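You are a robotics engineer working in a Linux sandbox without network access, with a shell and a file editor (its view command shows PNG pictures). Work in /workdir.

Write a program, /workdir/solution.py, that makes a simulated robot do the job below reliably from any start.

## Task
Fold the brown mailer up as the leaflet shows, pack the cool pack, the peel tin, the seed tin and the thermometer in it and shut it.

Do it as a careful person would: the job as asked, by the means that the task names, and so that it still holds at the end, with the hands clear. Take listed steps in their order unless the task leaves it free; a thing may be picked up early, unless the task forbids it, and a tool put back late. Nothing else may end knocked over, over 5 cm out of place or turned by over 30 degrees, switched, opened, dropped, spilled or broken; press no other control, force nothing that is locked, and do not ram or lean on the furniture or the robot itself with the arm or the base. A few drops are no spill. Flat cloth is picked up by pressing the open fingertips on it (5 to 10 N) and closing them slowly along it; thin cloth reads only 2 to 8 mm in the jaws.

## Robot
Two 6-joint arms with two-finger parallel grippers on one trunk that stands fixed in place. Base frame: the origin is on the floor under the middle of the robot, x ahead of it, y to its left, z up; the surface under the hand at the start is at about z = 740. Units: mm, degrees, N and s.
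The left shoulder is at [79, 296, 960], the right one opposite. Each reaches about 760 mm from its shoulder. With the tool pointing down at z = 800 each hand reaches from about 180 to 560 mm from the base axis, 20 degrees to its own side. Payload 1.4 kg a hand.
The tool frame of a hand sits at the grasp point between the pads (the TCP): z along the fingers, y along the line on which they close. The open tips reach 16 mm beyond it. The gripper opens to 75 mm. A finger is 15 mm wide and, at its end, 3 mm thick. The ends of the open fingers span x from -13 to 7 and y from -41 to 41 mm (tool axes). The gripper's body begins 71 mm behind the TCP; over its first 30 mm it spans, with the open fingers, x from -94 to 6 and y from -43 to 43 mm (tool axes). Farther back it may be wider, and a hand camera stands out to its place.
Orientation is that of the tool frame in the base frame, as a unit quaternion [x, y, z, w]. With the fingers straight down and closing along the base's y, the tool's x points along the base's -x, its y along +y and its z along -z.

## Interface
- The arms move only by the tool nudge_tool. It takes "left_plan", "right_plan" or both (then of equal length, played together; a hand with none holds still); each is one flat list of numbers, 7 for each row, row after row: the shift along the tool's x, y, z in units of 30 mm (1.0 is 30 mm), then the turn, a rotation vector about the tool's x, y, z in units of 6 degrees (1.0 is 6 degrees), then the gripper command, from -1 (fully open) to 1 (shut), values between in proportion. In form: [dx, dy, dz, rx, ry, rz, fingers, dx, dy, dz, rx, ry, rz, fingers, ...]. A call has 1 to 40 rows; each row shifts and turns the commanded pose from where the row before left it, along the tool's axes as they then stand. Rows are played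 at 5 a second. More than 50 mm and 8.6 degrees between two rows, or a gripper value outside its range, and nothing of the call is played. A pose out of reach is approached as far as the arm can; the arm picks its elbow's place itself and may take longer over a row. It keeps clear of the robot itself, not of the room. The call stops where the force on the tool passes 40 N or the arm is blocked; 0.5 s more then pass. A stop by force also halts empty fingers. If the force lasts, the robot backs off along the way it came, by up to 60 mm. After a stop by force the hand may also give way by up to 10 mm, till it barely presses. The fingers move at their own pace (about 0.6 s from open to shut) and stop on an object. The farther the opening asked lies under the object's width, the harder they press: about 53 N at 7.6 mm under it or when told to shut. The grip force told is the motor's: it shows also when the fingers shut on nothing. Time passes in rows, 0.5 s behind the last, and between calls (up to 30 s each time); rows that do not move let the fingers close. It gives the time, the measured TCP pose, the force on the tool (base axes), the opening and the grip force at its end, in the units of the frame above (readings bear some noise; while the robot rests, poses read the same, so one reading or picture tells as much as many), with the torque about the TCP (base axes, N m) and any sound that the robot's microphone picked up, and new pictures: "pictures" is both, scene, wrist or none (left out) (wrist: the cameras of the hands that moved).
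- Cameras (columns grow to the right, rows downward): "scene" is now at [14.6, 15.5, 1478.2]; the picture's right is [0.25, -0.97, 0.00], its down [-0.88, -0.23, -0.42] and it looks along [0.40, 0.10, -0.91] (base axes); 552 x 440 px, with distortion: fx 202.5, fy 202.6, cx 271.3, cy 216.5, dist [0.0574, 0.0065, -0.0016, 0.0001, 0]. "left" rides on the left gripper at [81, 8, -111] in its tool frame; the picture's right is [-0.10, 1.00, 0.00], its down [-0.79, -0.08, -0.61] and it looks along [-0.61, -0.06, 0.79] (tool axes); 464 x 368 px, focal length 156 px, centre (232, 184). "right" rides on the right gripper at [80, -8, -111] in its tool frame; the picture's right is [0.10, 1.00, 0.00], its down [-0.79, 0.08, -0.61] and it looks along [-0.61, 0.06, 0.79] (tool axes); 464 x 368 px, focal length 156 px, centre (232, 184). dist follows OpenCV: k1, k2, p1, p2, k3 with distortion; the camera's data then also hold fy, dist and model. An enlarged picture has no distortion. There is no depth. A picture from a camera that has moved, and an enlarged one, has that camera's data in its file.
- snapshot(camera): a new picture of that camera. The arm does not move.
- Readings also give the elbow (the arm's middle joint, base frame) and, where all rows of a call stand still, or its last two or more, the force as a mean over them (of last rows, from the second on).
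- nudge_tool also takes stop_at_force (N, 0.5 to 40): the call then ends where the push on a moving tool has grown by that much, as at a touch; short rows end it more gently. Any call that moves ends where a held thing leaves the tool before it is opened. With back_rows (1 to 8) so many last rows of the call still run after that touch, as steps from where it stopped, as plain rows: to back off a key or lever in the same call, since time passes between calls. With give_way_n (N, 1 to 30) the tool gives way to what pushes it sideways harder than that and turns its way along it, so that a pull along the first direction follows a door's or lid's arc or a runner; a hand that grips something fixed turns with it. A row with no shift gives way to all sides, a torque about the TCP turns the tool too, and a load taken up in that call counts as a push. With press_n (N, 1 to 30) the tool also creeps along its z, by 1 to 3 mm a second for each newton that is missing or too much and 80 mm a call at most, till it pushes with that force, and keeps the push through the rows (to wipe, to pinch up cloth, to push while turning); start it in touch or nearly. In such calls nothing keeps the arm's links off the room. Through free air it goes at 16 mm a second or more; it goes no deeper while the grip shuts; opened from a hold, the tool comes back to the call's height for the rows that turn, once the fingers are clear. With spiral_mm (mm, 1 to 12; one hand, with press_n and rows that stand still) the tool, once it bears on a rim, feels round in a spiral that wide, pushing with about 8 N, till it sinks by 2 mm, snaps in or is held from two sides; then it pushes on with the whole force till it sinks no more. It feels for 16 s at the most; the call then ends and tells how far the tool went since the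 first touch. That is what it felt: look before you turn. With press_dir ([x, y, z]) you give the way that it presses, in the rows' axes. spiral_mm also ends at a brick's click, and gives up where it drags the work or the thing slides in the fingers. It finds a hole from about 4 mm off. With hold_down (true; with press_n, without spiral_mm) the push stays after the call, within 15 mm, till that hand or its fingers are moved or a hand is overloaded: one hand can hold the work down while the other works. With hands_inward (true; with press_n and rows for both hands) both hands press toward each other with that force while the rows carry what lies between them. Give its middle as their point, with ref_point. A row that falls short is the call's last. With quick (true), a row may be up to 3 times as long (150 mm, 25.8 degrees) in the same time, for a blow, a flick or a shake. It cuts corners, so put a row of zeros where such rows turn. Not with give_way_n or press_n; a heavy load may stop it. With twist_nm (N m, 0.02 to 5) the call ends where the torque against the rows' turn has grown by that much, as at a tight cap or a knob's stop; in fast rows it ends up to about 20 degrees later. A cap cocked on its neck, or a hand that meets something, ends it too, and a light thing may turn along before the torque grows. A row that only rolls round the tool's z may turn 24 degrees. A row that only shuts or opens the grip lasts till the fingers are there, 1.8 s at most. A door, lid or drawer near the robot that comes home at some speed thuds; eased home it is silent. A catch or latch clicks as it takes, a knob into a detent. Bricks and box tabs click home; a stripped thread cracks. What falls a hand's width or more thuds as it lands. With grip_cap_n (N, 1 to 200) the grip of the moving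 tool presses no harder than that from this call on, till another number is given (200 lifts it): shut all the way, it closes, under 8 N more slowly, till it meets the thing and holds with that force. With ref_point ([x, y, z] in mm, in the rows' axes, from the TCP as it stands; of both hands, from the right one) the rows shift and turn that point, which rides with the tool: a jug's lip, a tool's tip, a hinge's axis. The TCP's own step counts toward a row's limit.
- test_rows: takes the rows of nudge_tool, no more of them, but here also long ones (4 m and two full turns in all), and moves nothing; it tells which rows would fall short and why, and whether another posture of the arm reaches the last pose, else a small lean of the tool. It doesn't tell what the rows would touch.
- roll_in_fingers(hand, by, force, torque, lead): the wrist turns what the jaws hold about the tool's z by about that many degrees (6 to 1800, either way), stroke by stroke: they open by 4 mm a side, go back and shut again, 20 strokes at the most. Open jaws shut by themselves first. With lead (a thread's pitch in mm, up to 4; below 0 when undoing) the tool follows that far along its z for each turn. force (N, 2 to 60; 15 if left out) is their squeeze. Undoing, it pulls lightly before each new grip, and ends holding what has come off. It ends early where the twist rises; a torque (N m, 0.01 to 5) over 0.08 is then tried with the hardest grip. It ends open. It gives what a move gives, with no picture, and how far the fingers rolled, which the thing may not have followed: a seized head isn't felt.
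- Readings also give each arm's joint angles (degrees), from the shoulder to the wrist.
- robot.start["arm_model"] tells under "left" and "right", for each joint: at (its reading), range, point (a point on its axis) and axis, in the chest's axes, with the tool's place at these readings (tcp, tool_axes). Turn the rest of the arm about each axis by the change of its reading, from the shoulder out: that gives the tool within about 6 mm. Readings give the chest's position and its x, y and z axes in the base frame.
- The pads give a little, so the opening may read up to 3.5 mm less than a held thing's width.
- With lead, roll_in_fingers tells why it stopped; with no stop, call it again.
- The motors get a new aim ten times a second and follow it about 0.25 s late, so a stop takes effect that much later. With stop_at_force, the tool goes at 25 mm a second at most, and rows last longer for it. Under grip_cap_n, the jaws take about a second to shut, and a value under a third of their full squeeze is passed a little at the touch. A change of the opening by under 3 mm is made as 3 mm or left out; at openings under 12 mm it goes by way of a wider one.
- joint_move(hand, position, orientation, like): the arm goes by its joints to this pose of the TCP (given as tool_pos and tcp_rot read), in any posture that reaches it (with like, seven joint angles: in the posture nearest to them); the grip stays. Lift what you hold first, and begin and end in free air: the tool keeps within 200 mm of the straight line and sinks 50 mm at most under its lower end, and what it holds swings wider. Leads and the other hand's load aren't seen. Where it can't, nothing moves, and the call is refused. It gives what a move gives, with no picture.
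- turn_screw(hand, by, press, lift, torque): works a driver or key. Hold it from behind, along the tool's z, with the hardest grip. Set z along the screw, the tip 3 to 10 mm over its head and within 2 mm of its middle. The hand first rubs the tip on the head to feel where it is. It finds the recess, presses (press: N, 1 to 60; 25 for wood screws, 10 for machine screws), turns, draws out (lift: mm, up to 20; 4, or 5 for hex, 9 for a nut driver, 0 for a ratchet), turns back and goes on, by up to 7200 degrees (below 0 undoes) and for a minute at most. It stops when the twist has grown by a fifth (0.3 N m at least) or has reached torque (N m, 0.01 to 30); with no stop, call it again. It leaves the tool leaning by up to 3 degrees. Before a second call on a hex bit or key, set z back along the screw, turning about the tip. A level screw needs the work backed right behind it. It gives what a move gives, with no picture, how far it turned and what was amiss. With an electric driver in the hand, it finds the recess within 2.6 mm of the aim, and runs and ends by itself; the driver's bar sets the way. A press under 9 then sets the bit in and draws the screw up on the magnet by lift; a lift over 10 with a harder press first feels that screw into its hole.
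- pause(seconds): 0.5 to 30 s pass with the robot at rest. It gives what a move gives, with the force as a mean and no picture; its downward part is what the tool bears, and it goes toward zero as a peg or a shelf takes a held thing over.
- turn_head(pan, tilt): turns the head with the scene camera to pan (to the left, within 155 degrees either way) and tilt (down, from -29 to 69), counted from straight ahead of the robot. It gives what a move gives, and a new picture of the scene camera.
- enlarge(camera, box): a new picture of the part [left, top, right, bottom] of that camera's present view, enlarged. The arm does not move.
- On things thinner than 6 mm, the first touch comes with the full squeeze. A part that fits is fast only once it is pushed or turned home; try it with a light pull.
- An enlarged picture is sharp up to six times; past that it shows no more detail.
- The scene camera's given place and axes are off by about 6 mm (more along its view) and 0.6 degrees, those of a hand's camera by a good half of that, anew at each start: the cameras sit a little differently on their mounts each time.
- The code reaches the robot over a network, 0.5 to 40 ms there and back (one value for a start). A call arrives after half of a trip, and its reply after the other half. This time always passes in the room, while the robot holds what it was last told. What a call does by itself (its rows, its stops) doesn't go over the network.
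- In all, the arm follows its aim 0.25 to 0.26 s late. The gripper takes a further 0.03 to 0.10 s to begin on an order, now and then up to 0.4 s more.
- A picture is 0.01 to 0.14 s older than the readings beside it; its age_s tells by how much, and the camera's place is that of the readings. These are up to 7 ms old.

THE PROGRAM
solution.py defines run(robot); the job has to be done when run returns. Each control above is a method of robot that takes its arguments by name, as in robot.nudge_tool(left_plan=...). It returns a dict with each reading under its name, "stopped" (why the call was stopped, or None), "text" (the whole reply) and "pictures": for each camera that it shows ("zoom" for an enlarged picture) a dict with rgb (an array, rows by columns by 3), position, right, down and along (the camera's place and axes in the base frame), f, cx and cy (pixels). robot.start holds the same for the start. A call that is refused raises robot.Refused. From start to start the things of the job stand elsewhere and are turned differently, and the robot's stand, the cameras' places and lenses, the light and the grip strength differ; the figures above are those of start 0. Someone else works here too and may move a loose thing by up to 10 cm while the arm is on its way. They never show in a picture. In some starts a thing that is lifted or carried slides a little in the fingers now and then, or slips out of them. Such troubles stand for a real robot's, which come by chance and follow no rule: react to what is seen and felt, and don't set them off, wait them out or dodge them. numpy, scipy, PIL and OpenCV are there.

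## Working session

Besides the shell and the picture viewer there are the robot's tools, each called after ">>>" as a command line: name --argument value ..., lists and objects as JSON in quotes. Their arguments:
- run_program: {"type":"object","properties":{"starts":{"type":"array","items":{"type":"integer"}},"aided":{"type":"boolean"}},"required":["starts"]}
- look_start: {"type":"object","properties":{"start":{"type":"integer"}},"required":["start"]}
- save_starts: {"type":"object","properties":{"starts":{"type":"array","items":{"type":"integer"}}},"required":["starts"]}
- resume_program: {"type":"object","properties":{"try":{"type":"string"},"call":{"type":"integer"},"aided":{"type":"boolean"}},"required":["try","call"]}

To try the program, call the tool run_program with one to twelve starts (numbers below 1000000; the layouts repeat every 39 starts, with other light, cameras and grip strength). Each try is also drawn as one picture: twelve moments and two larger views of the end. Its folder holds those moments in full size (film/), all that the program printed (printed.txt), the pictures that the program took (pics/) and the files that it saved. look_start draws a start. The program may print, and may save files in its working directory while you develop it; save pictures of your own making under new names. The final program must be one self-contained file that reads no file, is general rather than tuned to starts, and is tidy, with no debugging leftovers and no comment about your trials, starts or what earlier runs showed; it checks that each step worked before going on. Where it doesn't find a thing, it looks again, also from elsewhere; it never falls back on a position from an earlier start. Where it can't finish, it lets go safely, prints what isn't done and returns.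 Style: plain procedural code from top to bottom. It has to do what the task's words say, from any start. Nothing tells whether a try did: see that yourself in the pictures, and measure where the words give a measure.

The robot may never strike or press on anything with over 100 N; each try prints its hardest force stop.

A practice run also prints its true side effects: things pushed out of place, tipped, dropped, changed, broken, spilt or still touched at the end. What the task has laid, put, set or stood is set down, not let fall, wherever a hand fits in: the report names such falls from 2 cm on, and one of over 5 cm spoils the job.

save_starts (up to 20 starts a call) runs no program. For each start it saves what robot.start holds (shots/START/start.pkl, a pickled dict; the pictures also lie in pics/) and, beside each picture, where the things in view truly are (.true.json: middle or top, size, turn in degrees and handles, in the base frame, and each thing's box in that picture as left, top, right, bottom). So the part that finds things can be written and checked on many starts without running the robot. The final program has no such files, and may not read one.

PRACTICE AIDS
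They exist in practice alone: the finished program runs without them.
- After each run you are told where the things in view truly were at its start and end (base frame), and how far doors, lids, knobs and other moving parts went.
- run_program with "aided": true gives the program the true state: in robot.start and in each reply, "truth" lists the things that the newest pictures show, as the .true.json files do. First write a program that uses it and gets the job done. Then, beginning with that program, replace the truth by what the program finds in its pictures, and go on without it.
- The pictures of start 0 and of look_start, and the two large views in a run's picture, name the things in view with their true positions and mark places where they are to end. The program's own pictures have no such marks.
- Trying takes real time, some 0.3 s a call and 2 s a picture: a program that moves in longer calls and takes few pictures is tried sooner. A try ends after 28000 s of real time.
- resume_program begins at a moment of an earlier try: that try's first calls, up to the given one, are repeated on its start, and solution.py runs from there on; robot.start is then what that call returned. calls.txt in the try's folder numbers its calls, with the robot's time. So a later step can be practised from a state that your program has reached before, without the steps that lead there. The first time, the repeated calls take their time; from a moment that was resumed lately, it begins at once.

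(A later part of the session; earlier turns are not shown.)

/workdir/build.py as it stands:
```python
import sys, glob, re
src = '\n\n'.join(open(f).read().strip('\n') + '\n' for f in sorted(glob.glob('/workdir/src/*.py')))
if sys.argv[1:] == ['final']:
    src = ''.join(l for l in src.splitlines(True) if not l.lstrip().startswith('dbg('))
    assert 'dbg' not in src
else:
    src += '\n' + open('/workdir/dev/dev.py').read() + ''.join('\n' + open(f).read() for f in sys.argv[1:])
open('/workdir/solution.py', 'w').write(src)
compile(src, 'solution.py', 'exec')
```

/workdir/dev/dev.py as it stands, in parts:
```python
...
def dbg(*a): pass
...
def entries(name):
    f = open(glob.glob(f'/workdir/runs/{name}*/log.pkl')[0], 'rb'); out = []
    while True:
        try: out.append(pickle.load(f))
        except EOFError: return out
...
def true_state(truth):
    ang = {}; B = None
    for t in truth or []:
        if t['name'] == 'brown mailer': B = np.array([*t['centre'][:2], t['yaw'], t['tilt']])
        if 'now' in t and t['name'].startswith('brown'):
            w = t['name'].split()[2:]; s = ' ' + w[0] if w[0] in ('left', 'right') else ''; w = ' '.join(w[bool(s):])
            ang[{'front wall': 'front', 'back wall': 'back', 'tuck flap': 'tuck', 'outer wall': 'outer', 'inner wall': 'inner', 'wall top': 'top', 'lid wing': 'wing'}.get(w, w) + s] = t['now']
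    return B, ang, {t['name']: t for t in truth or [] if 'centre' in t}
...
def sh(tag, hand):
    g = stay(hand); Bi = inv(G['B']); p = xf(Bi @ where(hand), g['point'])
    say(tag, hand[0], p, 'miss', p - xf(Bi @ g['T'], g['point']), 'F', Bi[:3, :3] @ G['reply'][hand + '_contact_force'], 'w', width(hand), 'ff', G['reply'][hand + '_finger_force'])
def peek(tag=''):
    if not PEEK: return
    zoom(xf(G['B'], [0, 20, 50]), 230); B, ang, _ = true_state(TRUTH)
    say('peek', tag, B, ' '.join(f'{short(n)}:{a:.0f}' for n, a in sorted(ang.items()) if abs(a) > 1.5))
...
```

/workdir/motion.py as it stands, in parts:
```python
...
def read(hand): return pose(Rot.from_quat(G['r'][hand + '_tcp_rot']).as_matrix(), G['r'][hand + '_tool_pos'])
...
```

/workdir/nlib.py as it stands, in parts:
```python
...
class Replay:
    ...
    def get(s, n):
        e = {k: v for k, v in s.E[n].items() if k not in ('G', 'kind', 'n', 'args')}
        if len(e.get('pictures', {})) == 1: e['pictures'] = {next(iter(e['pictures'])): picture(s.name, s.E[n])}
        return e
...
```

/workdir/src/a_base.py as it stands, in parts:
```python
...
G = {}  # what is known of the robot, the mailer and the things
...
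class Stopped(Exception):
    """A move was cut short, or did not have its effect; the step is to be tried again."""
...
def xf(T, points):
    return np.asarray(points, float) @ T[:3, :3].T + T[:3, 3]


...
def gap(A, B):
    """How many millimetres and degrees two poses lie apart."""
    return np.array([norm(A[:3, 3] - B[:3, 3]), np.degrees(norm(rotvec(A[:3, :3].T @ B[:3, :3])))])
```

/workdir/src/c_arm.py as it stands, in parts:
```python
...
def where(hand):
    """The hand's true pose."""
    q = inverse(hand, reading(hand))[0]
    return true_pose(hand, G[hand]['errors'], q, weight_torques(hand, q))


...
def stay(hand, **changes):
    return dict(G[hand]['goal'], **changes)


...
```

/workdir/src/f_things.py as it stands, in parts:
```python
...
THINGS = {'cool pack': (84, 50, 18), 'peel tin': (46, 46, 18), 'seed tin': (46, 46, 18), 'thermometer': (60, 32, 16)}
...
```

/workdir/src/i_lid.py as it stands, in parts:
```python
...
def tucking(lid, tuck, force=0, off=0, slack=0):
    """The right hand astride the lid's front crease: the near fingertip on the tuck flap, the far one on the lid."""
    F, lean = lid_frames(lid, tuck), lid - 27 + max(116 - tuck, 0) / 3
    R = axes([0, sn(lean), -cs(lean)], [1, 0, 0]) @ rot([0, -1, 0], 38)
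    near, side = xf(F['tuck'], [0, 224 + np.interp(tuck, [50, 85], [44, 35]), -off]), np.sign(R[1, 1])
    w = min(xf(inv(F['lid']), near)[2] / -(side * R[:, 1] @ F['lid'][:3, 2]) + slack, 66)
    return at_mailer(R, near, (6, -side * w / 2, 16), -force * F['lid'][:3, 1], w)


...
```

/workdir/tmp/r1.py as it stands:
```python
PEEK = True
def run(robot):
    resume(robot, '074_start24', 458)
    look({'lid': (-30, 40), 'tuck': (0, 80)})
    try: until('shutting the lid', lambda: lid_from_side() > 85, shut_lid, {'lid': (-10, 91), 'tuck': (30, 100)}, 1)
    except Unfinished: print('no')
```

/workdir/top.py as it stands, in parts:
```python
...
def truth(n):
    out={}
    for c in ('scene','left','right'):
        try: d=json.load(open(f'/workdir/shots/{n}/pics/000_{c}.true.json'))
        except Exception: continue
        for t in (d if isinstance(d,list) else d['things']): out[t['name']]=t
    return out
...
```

View /workdir/tmp/m.png

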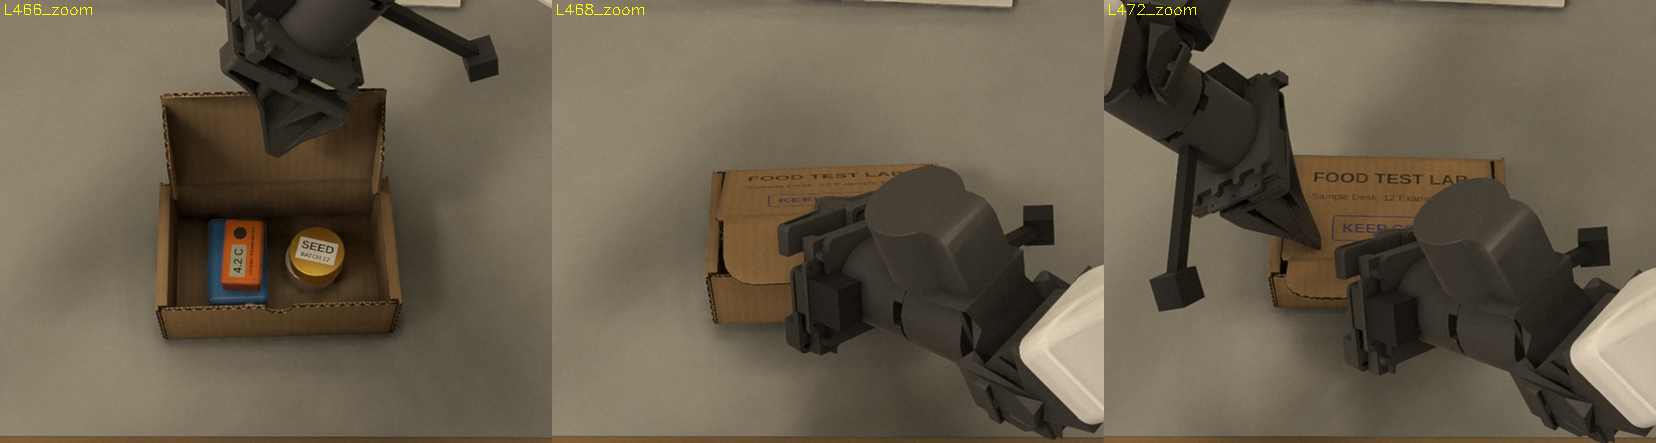

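View /workdir/runs/077_start24/film.png

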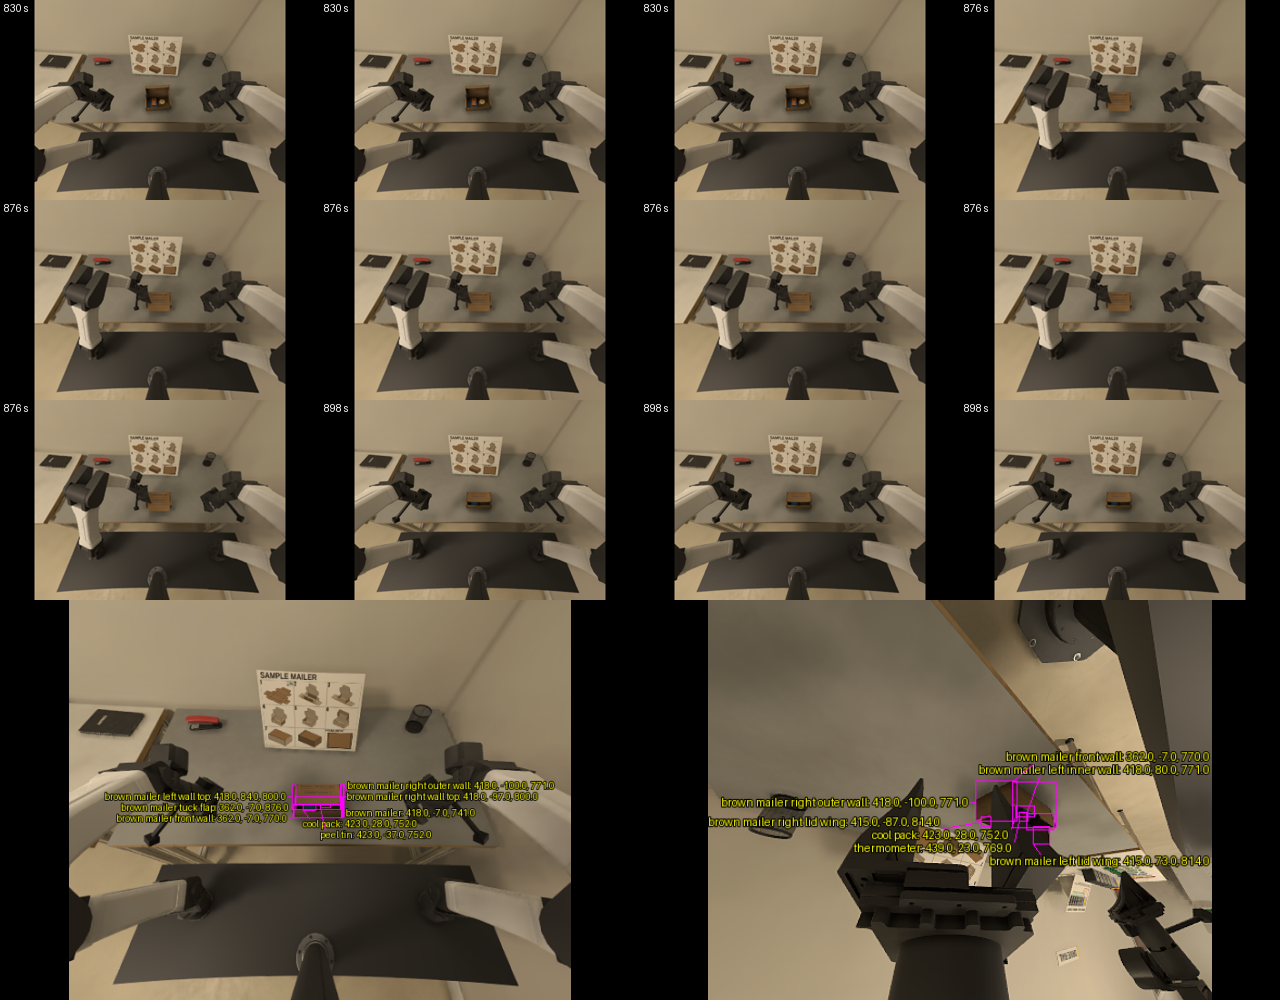

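```bash
cd /workdir && diff <(sed -n '/^def tucking/,/^# ---.*the job/p' runs/075_start24/solution.py) <(sed -n '/^def tucking/,/^# ---.*the job/p' runs/077_start24/solution.py); tail -32 runs/075_start24/solution.py; diff <(sed -n '/^def tucking/,/^# ---.*the job/p' runs/074_start24/solution.py) <(sed -n '/^def tucking/,/^# ---.*the job/p' runs/075_start24/solution.py); tail -12 runs/074_start24/printed.txt
```

```text
3c3,4
<     F, R = lid_frames(lid, tuck), astride(lid - 27 + max(116 - tuck, 0) / 3)
---
>     F, lean = lid_frames(lid, tuck), lid - 27 + max(116 - tuck, 0) / 3
>     R = axes([0, sn(lean), -cs(lean)], [1, 0, 0]) @ rot([0, -1, 0], 38)
9,12c10,13
< def on_lid(lid, lean, w, force=0, off=0):
<     """The far fingertip on the lid."""
<     F, R = lid_frames(lid)['lid'], astride(lean)
<     return at_mailer(R, xf(F, [0, 186, -off]), (6, np.sign(R[1, 1]) * w / 2, 16), force * F[:3, 2], w)
---
> def on_lid(lid, force=0, off=0):
>     """The left hand's fingertips on the lid."""
>     F, R = lid_frames(lid)['lid'], axes([sn(35), 0, -cs(35)], FRONT)
>     return at_mailer(R, xf(F, [-50, 192, -off]), lowest(R), force * F[:3, 2])
16c17
<     """Pinches the tuck flap in, brings it down behind the front wall, and presses the lid home."""
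---
>     """One hand pinches the tuck flap in and brings it down behind the front wall, the other presses the lid home."""
20c21
<     drive({'right': [tucking(max(a, lid + 5), *more) for a, *more in
---
>     drive({'right': [tucking(max(a, lid + 3), *more) for a, *more in
23,28c24,35
<     drive({'right': [tucking(a, 122, 1 + (a < 40), 0, -1) for a in (30, 50, 60, 69) if a > lid]}, 8, 4)
<     dbg(sh('69', 'right'), peek('69'))
<     drive({'right': [on_lid(70, 25, 48, 2), on_lid(72, 8, 66, 2)]}, 6, 4)
<     drive({'right': [on_lid(a, 5, 66, force) for a, force in ((80, 4), (90, 6), (90, 14))]}, 6)
<     call('pause', seconds=6)
<     drive({'right': [on_lid(90, 5, 66, 0, off) for off in (5, 70)]}, 15)
---
>     drive({'right': [tucking(a, 122, 1 + (a < 40), 0, -1) for a in (30, 50, 60, 70) if a > lid]}, 8, 4)
>     dbg(sh('70', 'right'), peek('70'))
>     travel({'left': [above(stay('left', w=0), 170), drawn_back(on_lid(70), 60)]})
>     drive({'left': [on_lid(70, 0, 10), on_lid(72, 5)]}, 8, settle=1)
>     dbg(sh('72', 'left'), peek('72'))
>     drive({'right': [tucking(70, 104, 0, 2, 22), drawn_back(tucking(70, 104, 0, 6, 22), 70)]}, 8, 4)
>     dbg(sh('free', 'left'), peek('free'))
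>     drive({'left': [on_lid(a, force) for a, force in ((80, 5), (90, 6), (90, 13))]}, 6)
>     go_home('right')
>     call('pause', seconds=4)
>     dbg(sh('90', 'left'), peek('90'))
>     drive({'left': [on_lid(90, 0, off) for off in (5, 70)]}, 15)
    say(tag, hand[0], p, 'miss', p - xf(Bi @ g['T'], g['point']), 'F', Bi[:3, :3] @ G['reply'][hand + '_contact_force'], 'w', width(hand), 'ff', G['reply'][hand + '_finger_force'])
def peek(tag=''):
    if not PEEK: return
    zoom(xf(G['B'], [0, 20, 50]), 230); B, ang, _ = true_state(TRUTH)
    say('peek', tag, B, ' '.join(f'{short(n)}:{a:.0f}' for n, a in sorted(ang.items()) if abs(a) > 1.5))
PEEK = False

PEEK = True
def side_view(tag):
    call('enlarge', camera='left', box=[140, 60, 324, 206]); peek(tag)
def run(robot):
    resume(robot, '074_start24', 458)
    look({'lid': (-30, 40), 'tuck': (0, 80)})
    travel({'left': at_mailer(axes([sn(50), 0, -cs(50)], UP * -1) @ rot(UP, 0), [-170, -35, 130], w=75)}) if 0 else None
    travel({'left': at_mailer(axes([sn(50), 0, -cs(50)], FRONT), [-150, 30, 100], w=75)})
    call('snapshot', camera='left')
    lid, tuck = fold('lid'), fold('tuck')
    travel({'right': [above(stay('right'), 260), drawn_back(tucking(lid, tuck, 0, 12, 35), 50)]})
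    drive({'right': [tucking(lid, tuck, 0, off, 35) for off in (12, 0)]}, 15)
    drive({'right': [tucking(max(a, lid + 5), *more) for a, *more in
                     ((0, 70, 2, 0, 25), (12, 90, 4, 0, 14), (13, 105, 6, 0, 8), (14, 118, 7, 0, 6), (16, 122, 5, 0, -1))]}, 8, 4)
    dbg(sh('pinch', 'right'), peek('pinch'))
    drive({'right': [tucking(a, 122, 1 + (a < 40), 0, -1) for a in (30, 50, 60, 69) if a > lid]}, 8, 4)
    def see(t): sh(t, 'right'); call('snapshot', camera='left'); peek(t)
    see('69')
    for g in on_lid(70, 25, 48, 2), on_lid(72, 8, 66, 2):
        drive({'right': g}, 6, 4); see('open')
    for a, force in ((80, 4), (90, 6), (90, 14)):
        drive({'right': on_lid(a, 5, 66, force)}, 6); see('push')
    call('pause', seconds=6)
    for off in 5, 25, 70:
        drive({'right': on_lid(90, 5, 66, 0, off)}, 15); see('off')
485 look [434.   9. -90.] err [-4.2 -1.3 -0.3] tilt 0 lid:42 tuck:87/-6
488 pinch r [  2.8 -20.1 102. ] miss [ 2.8 10.1  1. ] F [ 1.3 -2.6  1.8] w 34.6 ff 0.2
489 peek pinch [437.  10. -90.   0.] back:91 front:91 iR:91 lid:62 oR:90 tL:87 tR:88 tuck:-2 wL:95 wR:96
490 69 r [  0.4 -39.4  65.3] miss [ 0.4  0.  -0.3] F [ 0.3 -0.5  3.6] w 34.6 ff 0.0
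491 peek 69 [437.  10. -90.   0.] back:91 front:91 iR:91 lid:88 oR:90 tL:87 tR:88 tuck:-2 wL:95 wR:96
497 look [430.   9. -90.] err [-4.5 -2.  -0.9] tilt 0 lid:57 tuck:88/8
500 pinch r [  2.5 -29.   81.3] miss [2.5 9.1 4.4] F [ 3.5 -4.5  2.9] w 34.6 ff 1.1
501 peek pinch [453.  16. -83.   0.] back:90 front:91 iR:91 lid:62 oR:90 tL:87 tR:88 tuck:3 wL:95 wR:96
502 69 r [  1.9 -38.4  65.8] miss [1.9 1.  0.1] F [0.2 0.8 3.2] w 34.6 ff 0.8
503 peek 69 [450.  16. -83.   0.] front:91 iL:93 iR:91 lid:71 oR:90 tL:87 tR:88 tuck:-6 wL:95 wR:96
509 look [451.  17. -82.] err [-3.8 -2.  -0.5] tilt 0 lid:43 tuck:61/-7
Not done: shutting the lid
```

```bash
cd /workdir && cat nlib.py; cat > tmp/q.py <<'E'
exec(open('/workdir/nlib.py').read())
E = entries('077_start24')
for e in E[:4]: print(e['n'], e['kind'], {k: round(v) for k, v in e['G']['folds'].items()})
E = entries('074_start24')
last = None
for e in E:
    f = {k: round(v) for k, v in e['G']['folds'].items() if k in ('back', 'front', 'lid', 'tuck')}
    B, ang, _ = true_state(e.get('truth'))
    if f != last: print(e['n'], f, {k: round(v) for k, v in ang.items() if k in f})
    last = f
E
python3 tmp/q.py
```

```text
import glob
for f in sorted(glob.glob('/workdir/src/*.py')) + ['/workdir/dev/dev.py']: exec(compile(open(f).read(), f, 'exec'))
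exec(open('/workdir/top.py').read().split("if __name__")[0])
DRY = True
class Replay:
    """Serves the logged replies in order."""
    def __init__(s, name):
        s.name = name; s.E = {e['n']: e for e in entries(name) if e['kind'] != 'mark'}; s.start = s.get(min(s.E)); s.n = min(s.E)
    def get(s, n):
        e = {k: v for k, v in s.E[n].items() if k not in ('G', 'kind', 'n', 'args')}
        if len(e.get('pictures', {})) == 1: e['pictures'] = {next(iter(e['pictures'])): picture(s.name, s.E[n])}
        return e
    def __getattr__(s, a):
        def f(**k):
            s.n += 1
            while s.E[s.n]['kind'] != a: s.n += 1
            return s.get(s.n)
        return f
def at(name, n, E=None):
    """G as it was at a call, and that call's picture."""
    E = E or entries(name); L = [e for e in E if e['n'] <= n and e['kind'] != 'mark']
    G.update(L[-1]['G']); G['reply'] = [e for e in L if 'left_tool_pos' in e][-1]; TRUTH[:] = L[-1].get('truth') or []; LOG[0] = n + 1
    if not L[-1].get('pictures'): return
    p = picture(name, L[-1]); c = L[-1]['args']['camera']
    return dict(p, pose=camera(p) @ G['eye'] if c == 'scene' else where(c) @ mount(c, G[c]['errors']))
def draw(p, B, folds, im=None, col=(0, 255, 0)):
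    im = p['rgb'][..., ::-1].copy() if im is None else im
    for T, loop in zip(frames(folds).values(), LOOPS): cv2.polylines(im, [np.int32(project(p, xf(B @ T, loop)) * 16)], True, col, 1, cv2.LINE_AA, 4)
    return im
def montage(ims, cols, scale=1, out='/workdir/tmp/m.png'):
    h, w = max(i.shape[0] for i in ims), max(i.shape[1] for i in ims); ims = [cv2.copyMakeBorder(i, 0, h - i.shape[0], 0, w - i.shape[1], 0) for i in ims]
    ims += [ims[0] * 0] * (-len(ims) % cols)
    cv2.imwrite(out, cv2.resize(np.vstack([np.hstack(ims[i:i + cols]) for i in range(0, len(ims), cols)]), None, fx=scale, fy=scale, interpolation=cv2.INTER_AREA))
458 start {'front': 91, 'tuck': 52, 'back': 88, 'lid': 5, 'front ear right': 83, 'front ear left': 84, 'back ear right': 84, 'back ear left': 83, 'inner right': 95, 'outer right': 89, 'top right': 82, 'inner left': 93, 'outer left': 90, 'top left': 84, 'wing right': 94, 'wing left': 102}
459 enlarge {'front': 91, 'tuck': 52, 'back': 88, 'lid': 5, 'front ear right': 83, 'front ear left': 84, 'back ear right': 84, 'back ear left': 83, 'inner right': 95, 'outer right': 89, 'top right': 82, 'inner left': 93, 'outer left': 90, 'top left': 84, 'wing right': 94, 'wing left': 102}
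459 mark {'front': 91, 'tuck': 52, 'back': 88, 'lid': 5, 'front ear right': 83, 'front ear left': 84, 'back ear right': 84, 'back ear left': 83, 'inner right': 95, 'outer right': 89, 'top right': 82, 'inner left': 93, 'outer left': 90, 'top left': 84, 'wing right': 94, 'wing left': 102}
460 nudge_tool {'front': 91, 'tuck': 52, 'back': 88, 'lid': 5, 'front ear right': 83, 'front ear left': 84, 'back ear right': 84, 'back ear left': 83, 'inner right': 95, 'outer right': 89, 'top right': 82, 'inner left': 93, 'outer left': 90, 'top left': 84, 'wing right': 94, 'wing left': 102}
261 {'front': 79, 'tuck': 19, 'back': 85, 'lid': -26} {'front': 87, 'back': 84}
296 {'front': 89, 'tuck': 19, 'back': 87, 'lid': -24} {}
346 {'front': 91, 'tuck': 19, 'back': 88, 'lid': -22} {}
418 {'front': 91, 'tuck': 19, 'back': 88, 'lid': 10} {'tuck': 24, 'lid': 8, 'front': 90}
419 {'front': 91, 'tuck': 19, 'back': 88, 'lid': 14} {'tuck': 24, 'lid': 9, 'back': 91}
428 {'front': 91, 'tuck': 19, 'back': 88, 'lid': 0} {'front': 90}
429 {'front': 91, 'tuck': 19, 'back': 88, 'lid': 6} {}
436 {'front': 91, 'tuck': 19, 'back': 88, 'lid': 10} {'tuck': 26, 'lid': 7, 'front': 90, 'back': 90}
437 {'front': 91, 'tuck': 19, 'back': 88, 'lid': 11} {'tuck': 26, 'lid': 7, 'back': 90}
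446 {'front': 91, 'tuck': 19, 'back': 88, 'lid': 0} {'front': 90}
447 {'front': 91, 'tuck': 18, 'back': 88, 'lid': 6} {}
457 {'front': 91, 'tuck': 50, 'back': 88, 'lid': 0} {'front': 90}
458 {'front': 91, 'tuck': 52, 'back': 88, 'lid': 5} {}
469 {'front': 91, 'tuck': 90, 'back': 88, 'lid': 90} {'tuck': 56}
471 {'front': 91, 'tuck': 89, 'back': 88, 'lid': 62} {'tuck': 56, 'lid': 53, 'front': 91}
482 {'front': 91, 'tuck': 90, 'back': 88, 'lid': 90} {'tuck': -6}
486 {'front': 91, 'tuck': 87, 'back': 88, 'lid': 42} {'tuck': -6, 'lid': 55, 'front': 91}
496 {'front': 91, 'tuck': 90, 'back': 88, 'lid': 90} {'tuck': 8}
498 {'front': 91, 'tuck': 88, 'back': 88, 'lid': 57} {'tuck': 8, 'lid': 55, 'front': 91}
508 {'front': 91, 'tuck': 90, 'back': 88, 'lid': 90} {'tuck': -7}
```

```bash
cd /workdir && python3 - <<'E'
import re
s = open('src/i_lid.py').read()
s = s.replace("xf(F['tuck'], [0, 224 + np.interp(tuck, [50, 85], [44, 35]), -off])", "xf(F['tuck'], [0, 259, -off])")
s = s.replace("""    dbg(sh('pinch', 'right'), peek('pinch'))
""", """    dbg(sh('pinch', 'right'), peek('pinch'))
    if gap(where('right'), stay('right')['T'])[0] > 9 or G['reply']['right_finger_force'] > 14:
        raise Stopped('the tuck flap has not folded')
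""")
open('src/i_lid.py', 'w').write(s)
E
python3 build.py tmp/r1.py
```

```text
(no output)
```

>>> resume_program --try "074_start24" --call 458 --aided true

```text
start 24: the program ran to its end; ended at 893 s after 25 calls; force stops 0; side effects: none; picture: runs/078_start24/film.png
truly, at the start (base frame, mm): brown mailer middle [415.0, -8.0, 741.0], turned -72.0 degrees; cool pack middle [483.0, 480.0, 749.0], turned -146.0 degrees; brown mailer inside top [419.0, -6.0, 743.0], turned -72.0 degrees; peel tin middle [507.0, 230.0, 749.0], turned -20.0 degrees; seed tin middle [605.0, -152.0, 749.0], turned -138.0 degrees; thermometer middle [508.0, -346.0, 748.0], turned -20.0 degrees; brown mailer right front ear middle [372.0, -143.0, 741.0], turned to -0.0 degrees (shut 90.0, open 0.0); brown mailer left inner wall middle [357.0, 170.0, 741.0], turned to 0.0 degrees (shut 90.0, open 0.0); brown mailer right inner wall middle [474.0, -185.0, 741.0], turned to 0.0 degrees (shut 90.0, open 0.0); brown mailer right wall top middle [464.0, -155.0, 741.0], turned to 0.0 degrees (shut 90.0, open 0.0); brown mailer left wall top middle [367.0, 139.0, 741.0], turned to 0.0 degrees (shut 90.0, open 0.0); brown mailer right outer wall middle [454.0, -124.0, 741.0], turned to -0.0 degrees (shut 90.0, open 0.0)
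truly, at the end (base frame, mm): brown mailer middle [417.0, 3.0, 741.0], turned -85.0 degrees; brown mailer left wall top middle [410.0, 93.0, 800.0], turned to 86.7 degrees (shut 90.0, open 0.0); brown mailer left front ear middle [378.0, 91.0, 769.0], turned to 89.5 degrees (shut 90.0, open 0.0); brown mailer right front ear middle [393.0, -89.0, 769.0], turned to 89.5 degrees (shut 90.0, open 0.0); brown mailer left outer wall middle [410.0, 97.0, 771.0], turned to 89.5 degrees (shut 90.0, open 0.0); brown mailer right wall top middle [425.0, -86.0, 800.0], turned to 88.5 degrees (shut 90.0, open 0.0); brown mailer left inner wall middle [410.0, 90.0, 771.0], turned to 92.6 degrees (shut 90.0, open 0.0); brown mailer left lid wing middle [411.0, 83.0, 776.0], turned to 95.2 degrees (shut 90.0, open 0.0); brown mailer right outer wall middle [425.0, -90.0, 771.0], turned to 89.5 degrees (shut 90.0, open 0.0); brown mailer right inner wall middle [424.0, -83.0, 771.0], turned to 90.8 degrees (shut 90.0, open 0.0); brown mailer right lid wing middle [424.0, -76.0, 776.0], turned to 95.7 degrees (shut 90.0, open 0.0); brown mailer front wall middle [361.0, -1.0, 770.0], turned to 89.3 degrees (shut 90.0, open 0.0); brown mailer tuck flap middle [364.0, -1.0, 769.0], turned to 88.2 degrees (shut 90.0, open 0.0); brown mailer lid middle [418.0, 3.0, 797.0], turned to 91.3 degrees (shut 90.0, open 0.0); brown mailer back wall middle [473.0, 8.0, 771.0], turned to 91.1 degrees (shut 90.0, open 0.0)
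truly, parts that move: brown mailer right front ear turns from 90 (shut) to 0 (open) degrees: -0 at the start, -0 to 89.5 on the way, 89.5 at the end; brown mailer left inner wall turns from 90 (shut) to 0 (open) degrees: 0 at the start, 0 to 92.6 on the way, 92.6 at the end; brown mailer right inner wall turns from 90 (shut) to 0 (open) degrees: 0 at the start, 0 to 90.8 on the way, 90.8 at the end; brown mailer right wall top turns from 90 (shut) to 0 (open) degrees: 0 at the start, 0 to 88.8 on the way, 88.5 at the end; brown mailer left wall top turns from 90 (shut) to 0 (open) degrees: 0 at the start, 0 to 86.8 on the way, 86.7 at the end; brown mailer right outer wall turns from 90 (shut) to 0 (open) degrees: -0 at the start, -0 to 89.5 on the way, 89.5 at the end; brown mailer left lid wing turns from 90 (shut) to 0 (open) degrees: 95.3 at the start, 95.2 to 95.3 on the way, 95.2 at the end; brown mailer left outer wall turns from 90 (shut) to 0 (open) degrees: 89.5 at the start, 89.5 to 89.5 on the way, 89.5 at the end
459 look [399.  -1. -86.] err [-3.6 -1.3 -0.1] tilt 0 lid:5 tuck:52/51
459 MARK shutting the lid t=830
461 side [399.  -1. -86.] err [-3.6 -1.3 -0.1] tilt 0 lid:6/1 tuck:49/51
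465 pinch r [  0.7  -1.3 140.1] miss [ 0.7 -5.5 -0.4] F [-1.   4.1  4.3] w 34.3 ff 6.0
466 peek pinch [409.   2. -85.   0.] back:91 front:90 iR:91 lid:25 oR:90 tL:87 tR:89 tuck:111 wL:95 wR:96
467 70 r [  0.2 -41.9  60.7] miss [ 0.2 -2.4 -3.2] F [ 0.4 -1.2  4.5] w 33.8 ff 2.8
468 peek 70 [415.   4. -86.   0.] front:90 feR:90 iR:91 lid:75 oR:90 tL:87 tR:88 tuck:101 wL:95 wR:96
470 72 l [-54.  -20.9  80.2] miss [-4.  -5.5 -5.7] F [-0.8  0.6  4.5] w 0.0 ff 40.8
471 peek 72 [417.   4. -85.   0.] front:90 feR:90 iL:93 lid:77 oL:90 tL:87 tR:88 tuck:100 wL:95 wR:96
472 free l [-54.1 -20.9  79.8] miss [-4.1 -5.5 -6. ] F [-1.1  0.3  4.3] w 0.0 ff 41.4
473 peek free [417.   4. -85.   0.] back:91 front:90 iL:93 lid:77 oL:90 tL:87 tR:88 tuck:100 wL:95 wR:96
476 90 l [-54.7 -23.2  54.1] miss [-4.7 -3.1 -7.9] F [-1.8  2.5  9.1] w 0.0 ff 41.0
477 peek 90 [417.   3. -85.   0.] back:91 front:89 iL:93 lid:91 oL:90 tL:87 tR:88 tuck:88 wL:95 wR:96
480 look [413.   2. -86.] err [-4.3 -1.1 -0.9] tilt 0 lid:80 tuck:79
482 side [413.   2. -86.] err [-4.3 -1.1 -0.9] tilt 0 lid:92/91 tuck:73/88
```

```bash
cd /workdir && python3 - <<'E'
s = open('src/i_lid.py').read()
s = s.replace("xf(F['tuck'], [0, 259, -off])", "xf(F['tuck'], [0, 224 + np.interp(tuck, [50, 85], [39, 35]), -off])")
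s = s.replace("(16, 122, 5, 0, -1))", "(16, 122, 5, 0, -3))").replace("1 + (a < 40), 0, -1)", "1 + (a < 40), 0, -3)")
s = s.replace("[-50, 192, -off]", "[-50, 186, -off]")
s = s.replace("G['reply']['right_finger_force'] > 14", "G['reply']['right_finger_force'] > 16")
open('src/i_lid.py', 'w').write(s)
E
python3 build.py; cat dall.sh; cat ndry.py | head -80
```

```text
(python3 ndry.py "$@" $(seq 0 19) > tmp/d1.txt 2>&1 &  python3 ndry.py "$@" $(seq 20 38) > tmp/d2.txt 2>&1; wait); cat tmp/d1.txt tmp/d2.txt | grep -v '^  File\|^    .*[~^]' | cut -c1-170 | tr '\n' '|' | sed 's/  */ /g; s/in_reach TILTED/T/g; s/calls//g' | cut -c1-5000
# dry run of the new program with ideal readings; reports reach and collisions.  usage: ndry.py starts... [-v]
exec(open('/workdir/nlib.py').read())
import io, contextlib
O = {}
for f in ('kin', 'motion', 'dev0', 'vis0', 'cal0', 'geo'): exec(open(f'/workdir/{f}.py').read(), O)
def old(folds): return {k.replace('front ear', 'fear').replace('back ear', 'bear').replace(' right', 'R').replace(' left', 'L'): v for k, v in folds.items()}
V = '-v' in sys.argv
class Fake:
    def __init__(s, n):
        s.start = s.r = load(n); G['reply'] = s.r; s.T = {h: reading(h) for h in SIDE}; s.seen = set()
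    def out(s):
        s.r = dict(s.r, stopped=None, text='', pictures={})
        for h in SIDE:
            T = stay(h)['T']; s.r[h + '_tool_pos'] = T[:3, 3].tolist(); s.r[h + '_tcp_rot'] = Rotation.from_matrix(T[:3, :3]).as_quat().tolist(); s.r[h + '_contact_force'] = -stay(h)['F'] * 1.4
        return s.r
    def nudge_tool(s, **k):
        s.r = dict(s.r); worst = {}; n = max(len(k.get(h + '_plan', [])) for h in s.T) // 7; near = (99,)
        for i in range(n):
            for h in s.T:
                if h + '_plan' not in k: continue
                r = np.array(k[h + '_plan'][7 * i:7 * i + 7])
                if norm(r[:3]) * 30 > 50 or norm(r[3:6]) * 6 > 8.6: worst['long'] = r
                s.T[h] = s.T[h] @ twist(np.r_[r[:3] * 30, np.radians(r[3:6] * 6)]); w = (1 - r[6]) * 37.5
                s.r[h + '_grip_width'] = w if w > 0 else s.r[h + '_grip_width'] if s.r[h + '_grip_width'] == HELD[0] or 0 else HELD[0] if k.get('grip_cap_n', 200) < 100 else 2.4
                mg = room(h, s.T[h])
                if mg < worst.get(h, (0,))[0]: worst[h] = (round(mg), inverse(h, s.T[h])[0].round().tolist())
            if i % 3 == 0 or i == n - 1:
                P = {h: O['hand_parts'](s.T[h], s.r[h + '_grip_width']) for h in s.T}
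                if norm(s.T['left'][:3, 3] - s.T['right'][:3, 3]) < 400:
                    c = O['clearance'](*[P[h] + O['arm_parts'](h, s.T[h])[1:] for h in P]); a = min(c, key=c.get); near = min(near, (round(c[a]), a, i))
                for h in P:
                    if h + '_plan' in k and V:
                        fast = abs(np.array(k[h + '_plan'][7 * i:7 * i + 3])).max() > 1.02
                        c = O['clearance']((P[h] if fast else P[h][8:]) + O['arm_parts'](h, s.T[h])[1:], O['box_parts'](G['B'], old(G['folds']))); a = min(c, key=c.get)
                        if c[a] < worst.get(h + 'box', (6,))[0]: worst[h + 'box'] = (round(c[a]), a, i)
        if near[0] < 10: worst['hands'] = near
        if worst: print('  !!', LOG[0], sys._getframe(3).f_code.co_name, sys._getframe(3).f_lineno, sys._getframe(4).f_lineno, worst)
        return s.out()
    def __getattr__(s, a): return lambda **k: s.out()
HELD = [55]
def look(free=None): return np.zeros(2)
def calibrate(p): G['rounds'].append(0)
def overview(): pass
def survey_table(p): G['edge'] = EDGES[N]
def search_mailer(p, t): t = truth(N)['brown mailer']; G['B'] = flat(*t['centre'][:2], t['yaw'])
def hand_view(h): pass
def zoom(*a): pass
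def camera(p): return np.eye(4)
def fit_thing(p, name, middle, reach, z=0):
    HELD[0] = THINGS[name][1] - 1
    if name in G['things']: return np.r_[middle, G['things'][name][2]], 2
    t = ITEMS[N][name]; return np.array([*t[:2], t[2]], float), 2
_p = pinch_up
def pinch_up(*a): HELD[0] = 55; _p(*a)
def report(*a): pass
report_item = sh = mark = report
_say = say
def say(*a):
    if V or a[0] in ('TILTED', 'FAILED') and not (a[0] == 'TILTED' and a[2] < 8) or '-g' in sys.argv and a[0] in ('grip', 'slide'): print('  ', LOG[0], sys._getframe(1).f_code.co_name, *a)
EDGES = [204,264,204,216,264,204,204,288,204,204,296,204,248,304,300,204,204,256,220,208,204,208,344,204,252,308,208,204,248,244,204,252,264,204,204,204,204,296,204]
ITEMS = pickle.load(open('/workdir/tmp/items.pkl', 'rb'))
_call = call
def call(name, **k):
    if name == 'turn_head': return dict(pictures=dict(scene=dict(rgb=np.zeros((440, 552, 3)))))
    return _call(name, **k)
def jump(): G['B'] = flat(max(390, G['edge'] + 75), 0, -90); G['folds'] = {'front': 88, 'back': 88, 'lid': -25, 'tuck': 18, **{k + e: a for e in END.values() for k, a in (('outer', 90), ('top', 80), ('inner', 99), ('front ear', 90), ('back ear', 90))}}
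if '-1' in sys.argv: STEPS[1:] = [jump, packing]
for N in [int(a) for a in sys.argv[1:] if a[0] != '-']:
    G.clear(); LOG[0] = 0; print('start', N, end=' '); run(Fake(N)); print('calls', LOG[0])
```

```bash
cd /workdir && cat > tmp/q.py <<'E'
exec(open('/workdir/nlib.py').read())
for n in range(39):
    t = truth(n)
    t = t if isinstance(t, dict) else {x['name']: x for x in t}
    m = t['brown mailer']
    print(n, np.round(m['centre'][:2]), round(m['yaw']), ' '.join('%s(%d,%d)' % (k[:4], *t[k]['centre'][:2]) for k in THINGS if k in t))
E
python3 tmp/q.py
```

```text
0 [357.  28.] 11 cool(332,492) peel(208,375) seed(401,-174) ther(270,-282)
1 [390. -48.] -52 cool(490,278) peel(502,183) seed(532,-306) ther(502,-469)
2 [289. 105.] -89 cool(296,544) peel(369,396) seed(478,-274) ther(326,-201)
3 [369. 131.] -139 cool(322,329) peel(518,477) seed(311,-168) ther(443,-298)
4 [431.   1.] -85 cool(492,276) peel(355,319) seed(363,-256) ther(531,-282)
5 [394. -56.] 81 cool(452,309) peel(300,157) seed(288,-334) ther(402,-337)
6 [391. 145.] 96 cool(575,318) peel(382,452) seed(307,-107) ther(576,-106)
7 [514.   7.] 87 cool(534,297) peel(692,280) seed(407,-214) ther(629,-244)
8 [372. -44.] 53 cool(285,324) peel(517,221) seed(269,-396) ther(405,-303)
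9 [407.   2.] -135 cool(350,171) peel(471,295) seed(491,-374) ther(368,-455)
10 [456. 132.] -85 cool(624,457) peel(532,439) seed(359,-145) ther(375,-67)
11 [382.   4.] -70 cool(315,329) peel(612,290) seed(579,-187) ther(280,-202)
12 [412.  41.] -83 cool(376,435) peel(421,339) seed(645,-131) ther(468,-254)
13 [472. -59.] -77 cool(552,259) peel(692,362) seed(466,-368) ther(380,-319)
14 [485. -81.] 143 cool(591,151) peel(426,287) seed(353,-461) ther(672,-282)
15 [456. 115.] 116 cool(410,356) peel(275,334) seed(351,-181) ther(508,-223)
16 [311.  61.] -8 cool(257,406) peel(391,410) seed(265,-301) ther(327,-138)
17 [403.  22.] -63 cool(422,327) peel(566,306) seed(600,-388) ther(510,-399)
18 [321.  62.] -103 cool(561,279) peel(525,392) seed(528,-186) ther(569,-335)
19 [387. -90.] -86 cool(481,183) peel(263,197) seed(561,-302) ther(310,-372)
20 [356.   3.] 16 cool(250,310) peel(576,310) seed(506,-219) ther(245,-253)
21 [389.  -7.] 41 cool(386,360) peel(610,251) seed(529,-241) ther(424,-229)
22 [491. 126.] -117 cool(465,388) peel(591,403) seed(416,-138) ther(488,-252)
23 [303. -31.] -142 cool(293,180) peel(359,291) seed(426,-335) ther(231,-273)
24 [415.  -8.] -72 cool(483,480) peel(507,230) seed(605,-152) ther(508,-346)
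25 [487. 157.] -152 cool(490,368) peel(598,354) seed(360,-350) ther(488,-176)
26 [354. -91.] -46 cool(291,179) peel(429,261) seed(343,-442) ther(440,-349)
27 [307. -89.] -35 cool(240,256) peel(356,267) seed(256,-311) ther(210,-443)
28 [454. 211.] -134 cool(378,405) peel(513,496) seed(366,-46) ther(474,-64)
29 [418. -80.] 139 cool(527,220) peel(355,240) seed(326,-395) ther(524,-315)
30 [423. -20.] -35 cool(512,323) peel(358,248) seed(307,-290) ther(388,-308)
31 [426. -22.] -2 cool(598,411) peel(435,367) seed(339,-241) ther(527,-224)
32 [450. -18.] -80 cool(328,384) peel(466,330) seed(547,-311) ther(367,-301)
33 [364.   3.] -61 cool(349,340) peel(480,272) seed(432,-391) ther(279,-261)
34 [318. -15.] -111 cool(283,240) peel(424,304) seed(316,-283) ther(381,-286)
35 [347. -10.] -124 cool(319,382) peel(420,293) seed(322,-259) ther(452,-304)
36 [339.  85.] 132 cool(418,430) peel(375,343) seed(435,-315) ther(432,-232)
37 [ 490. -124.] -17 cool(518,209) peel(362,112) seed(371,-349) ther(384,-435)
38 [507. -41.] 55 cool(339,364) peel(334,250) seed(286,-258) ther(398,-351)
```

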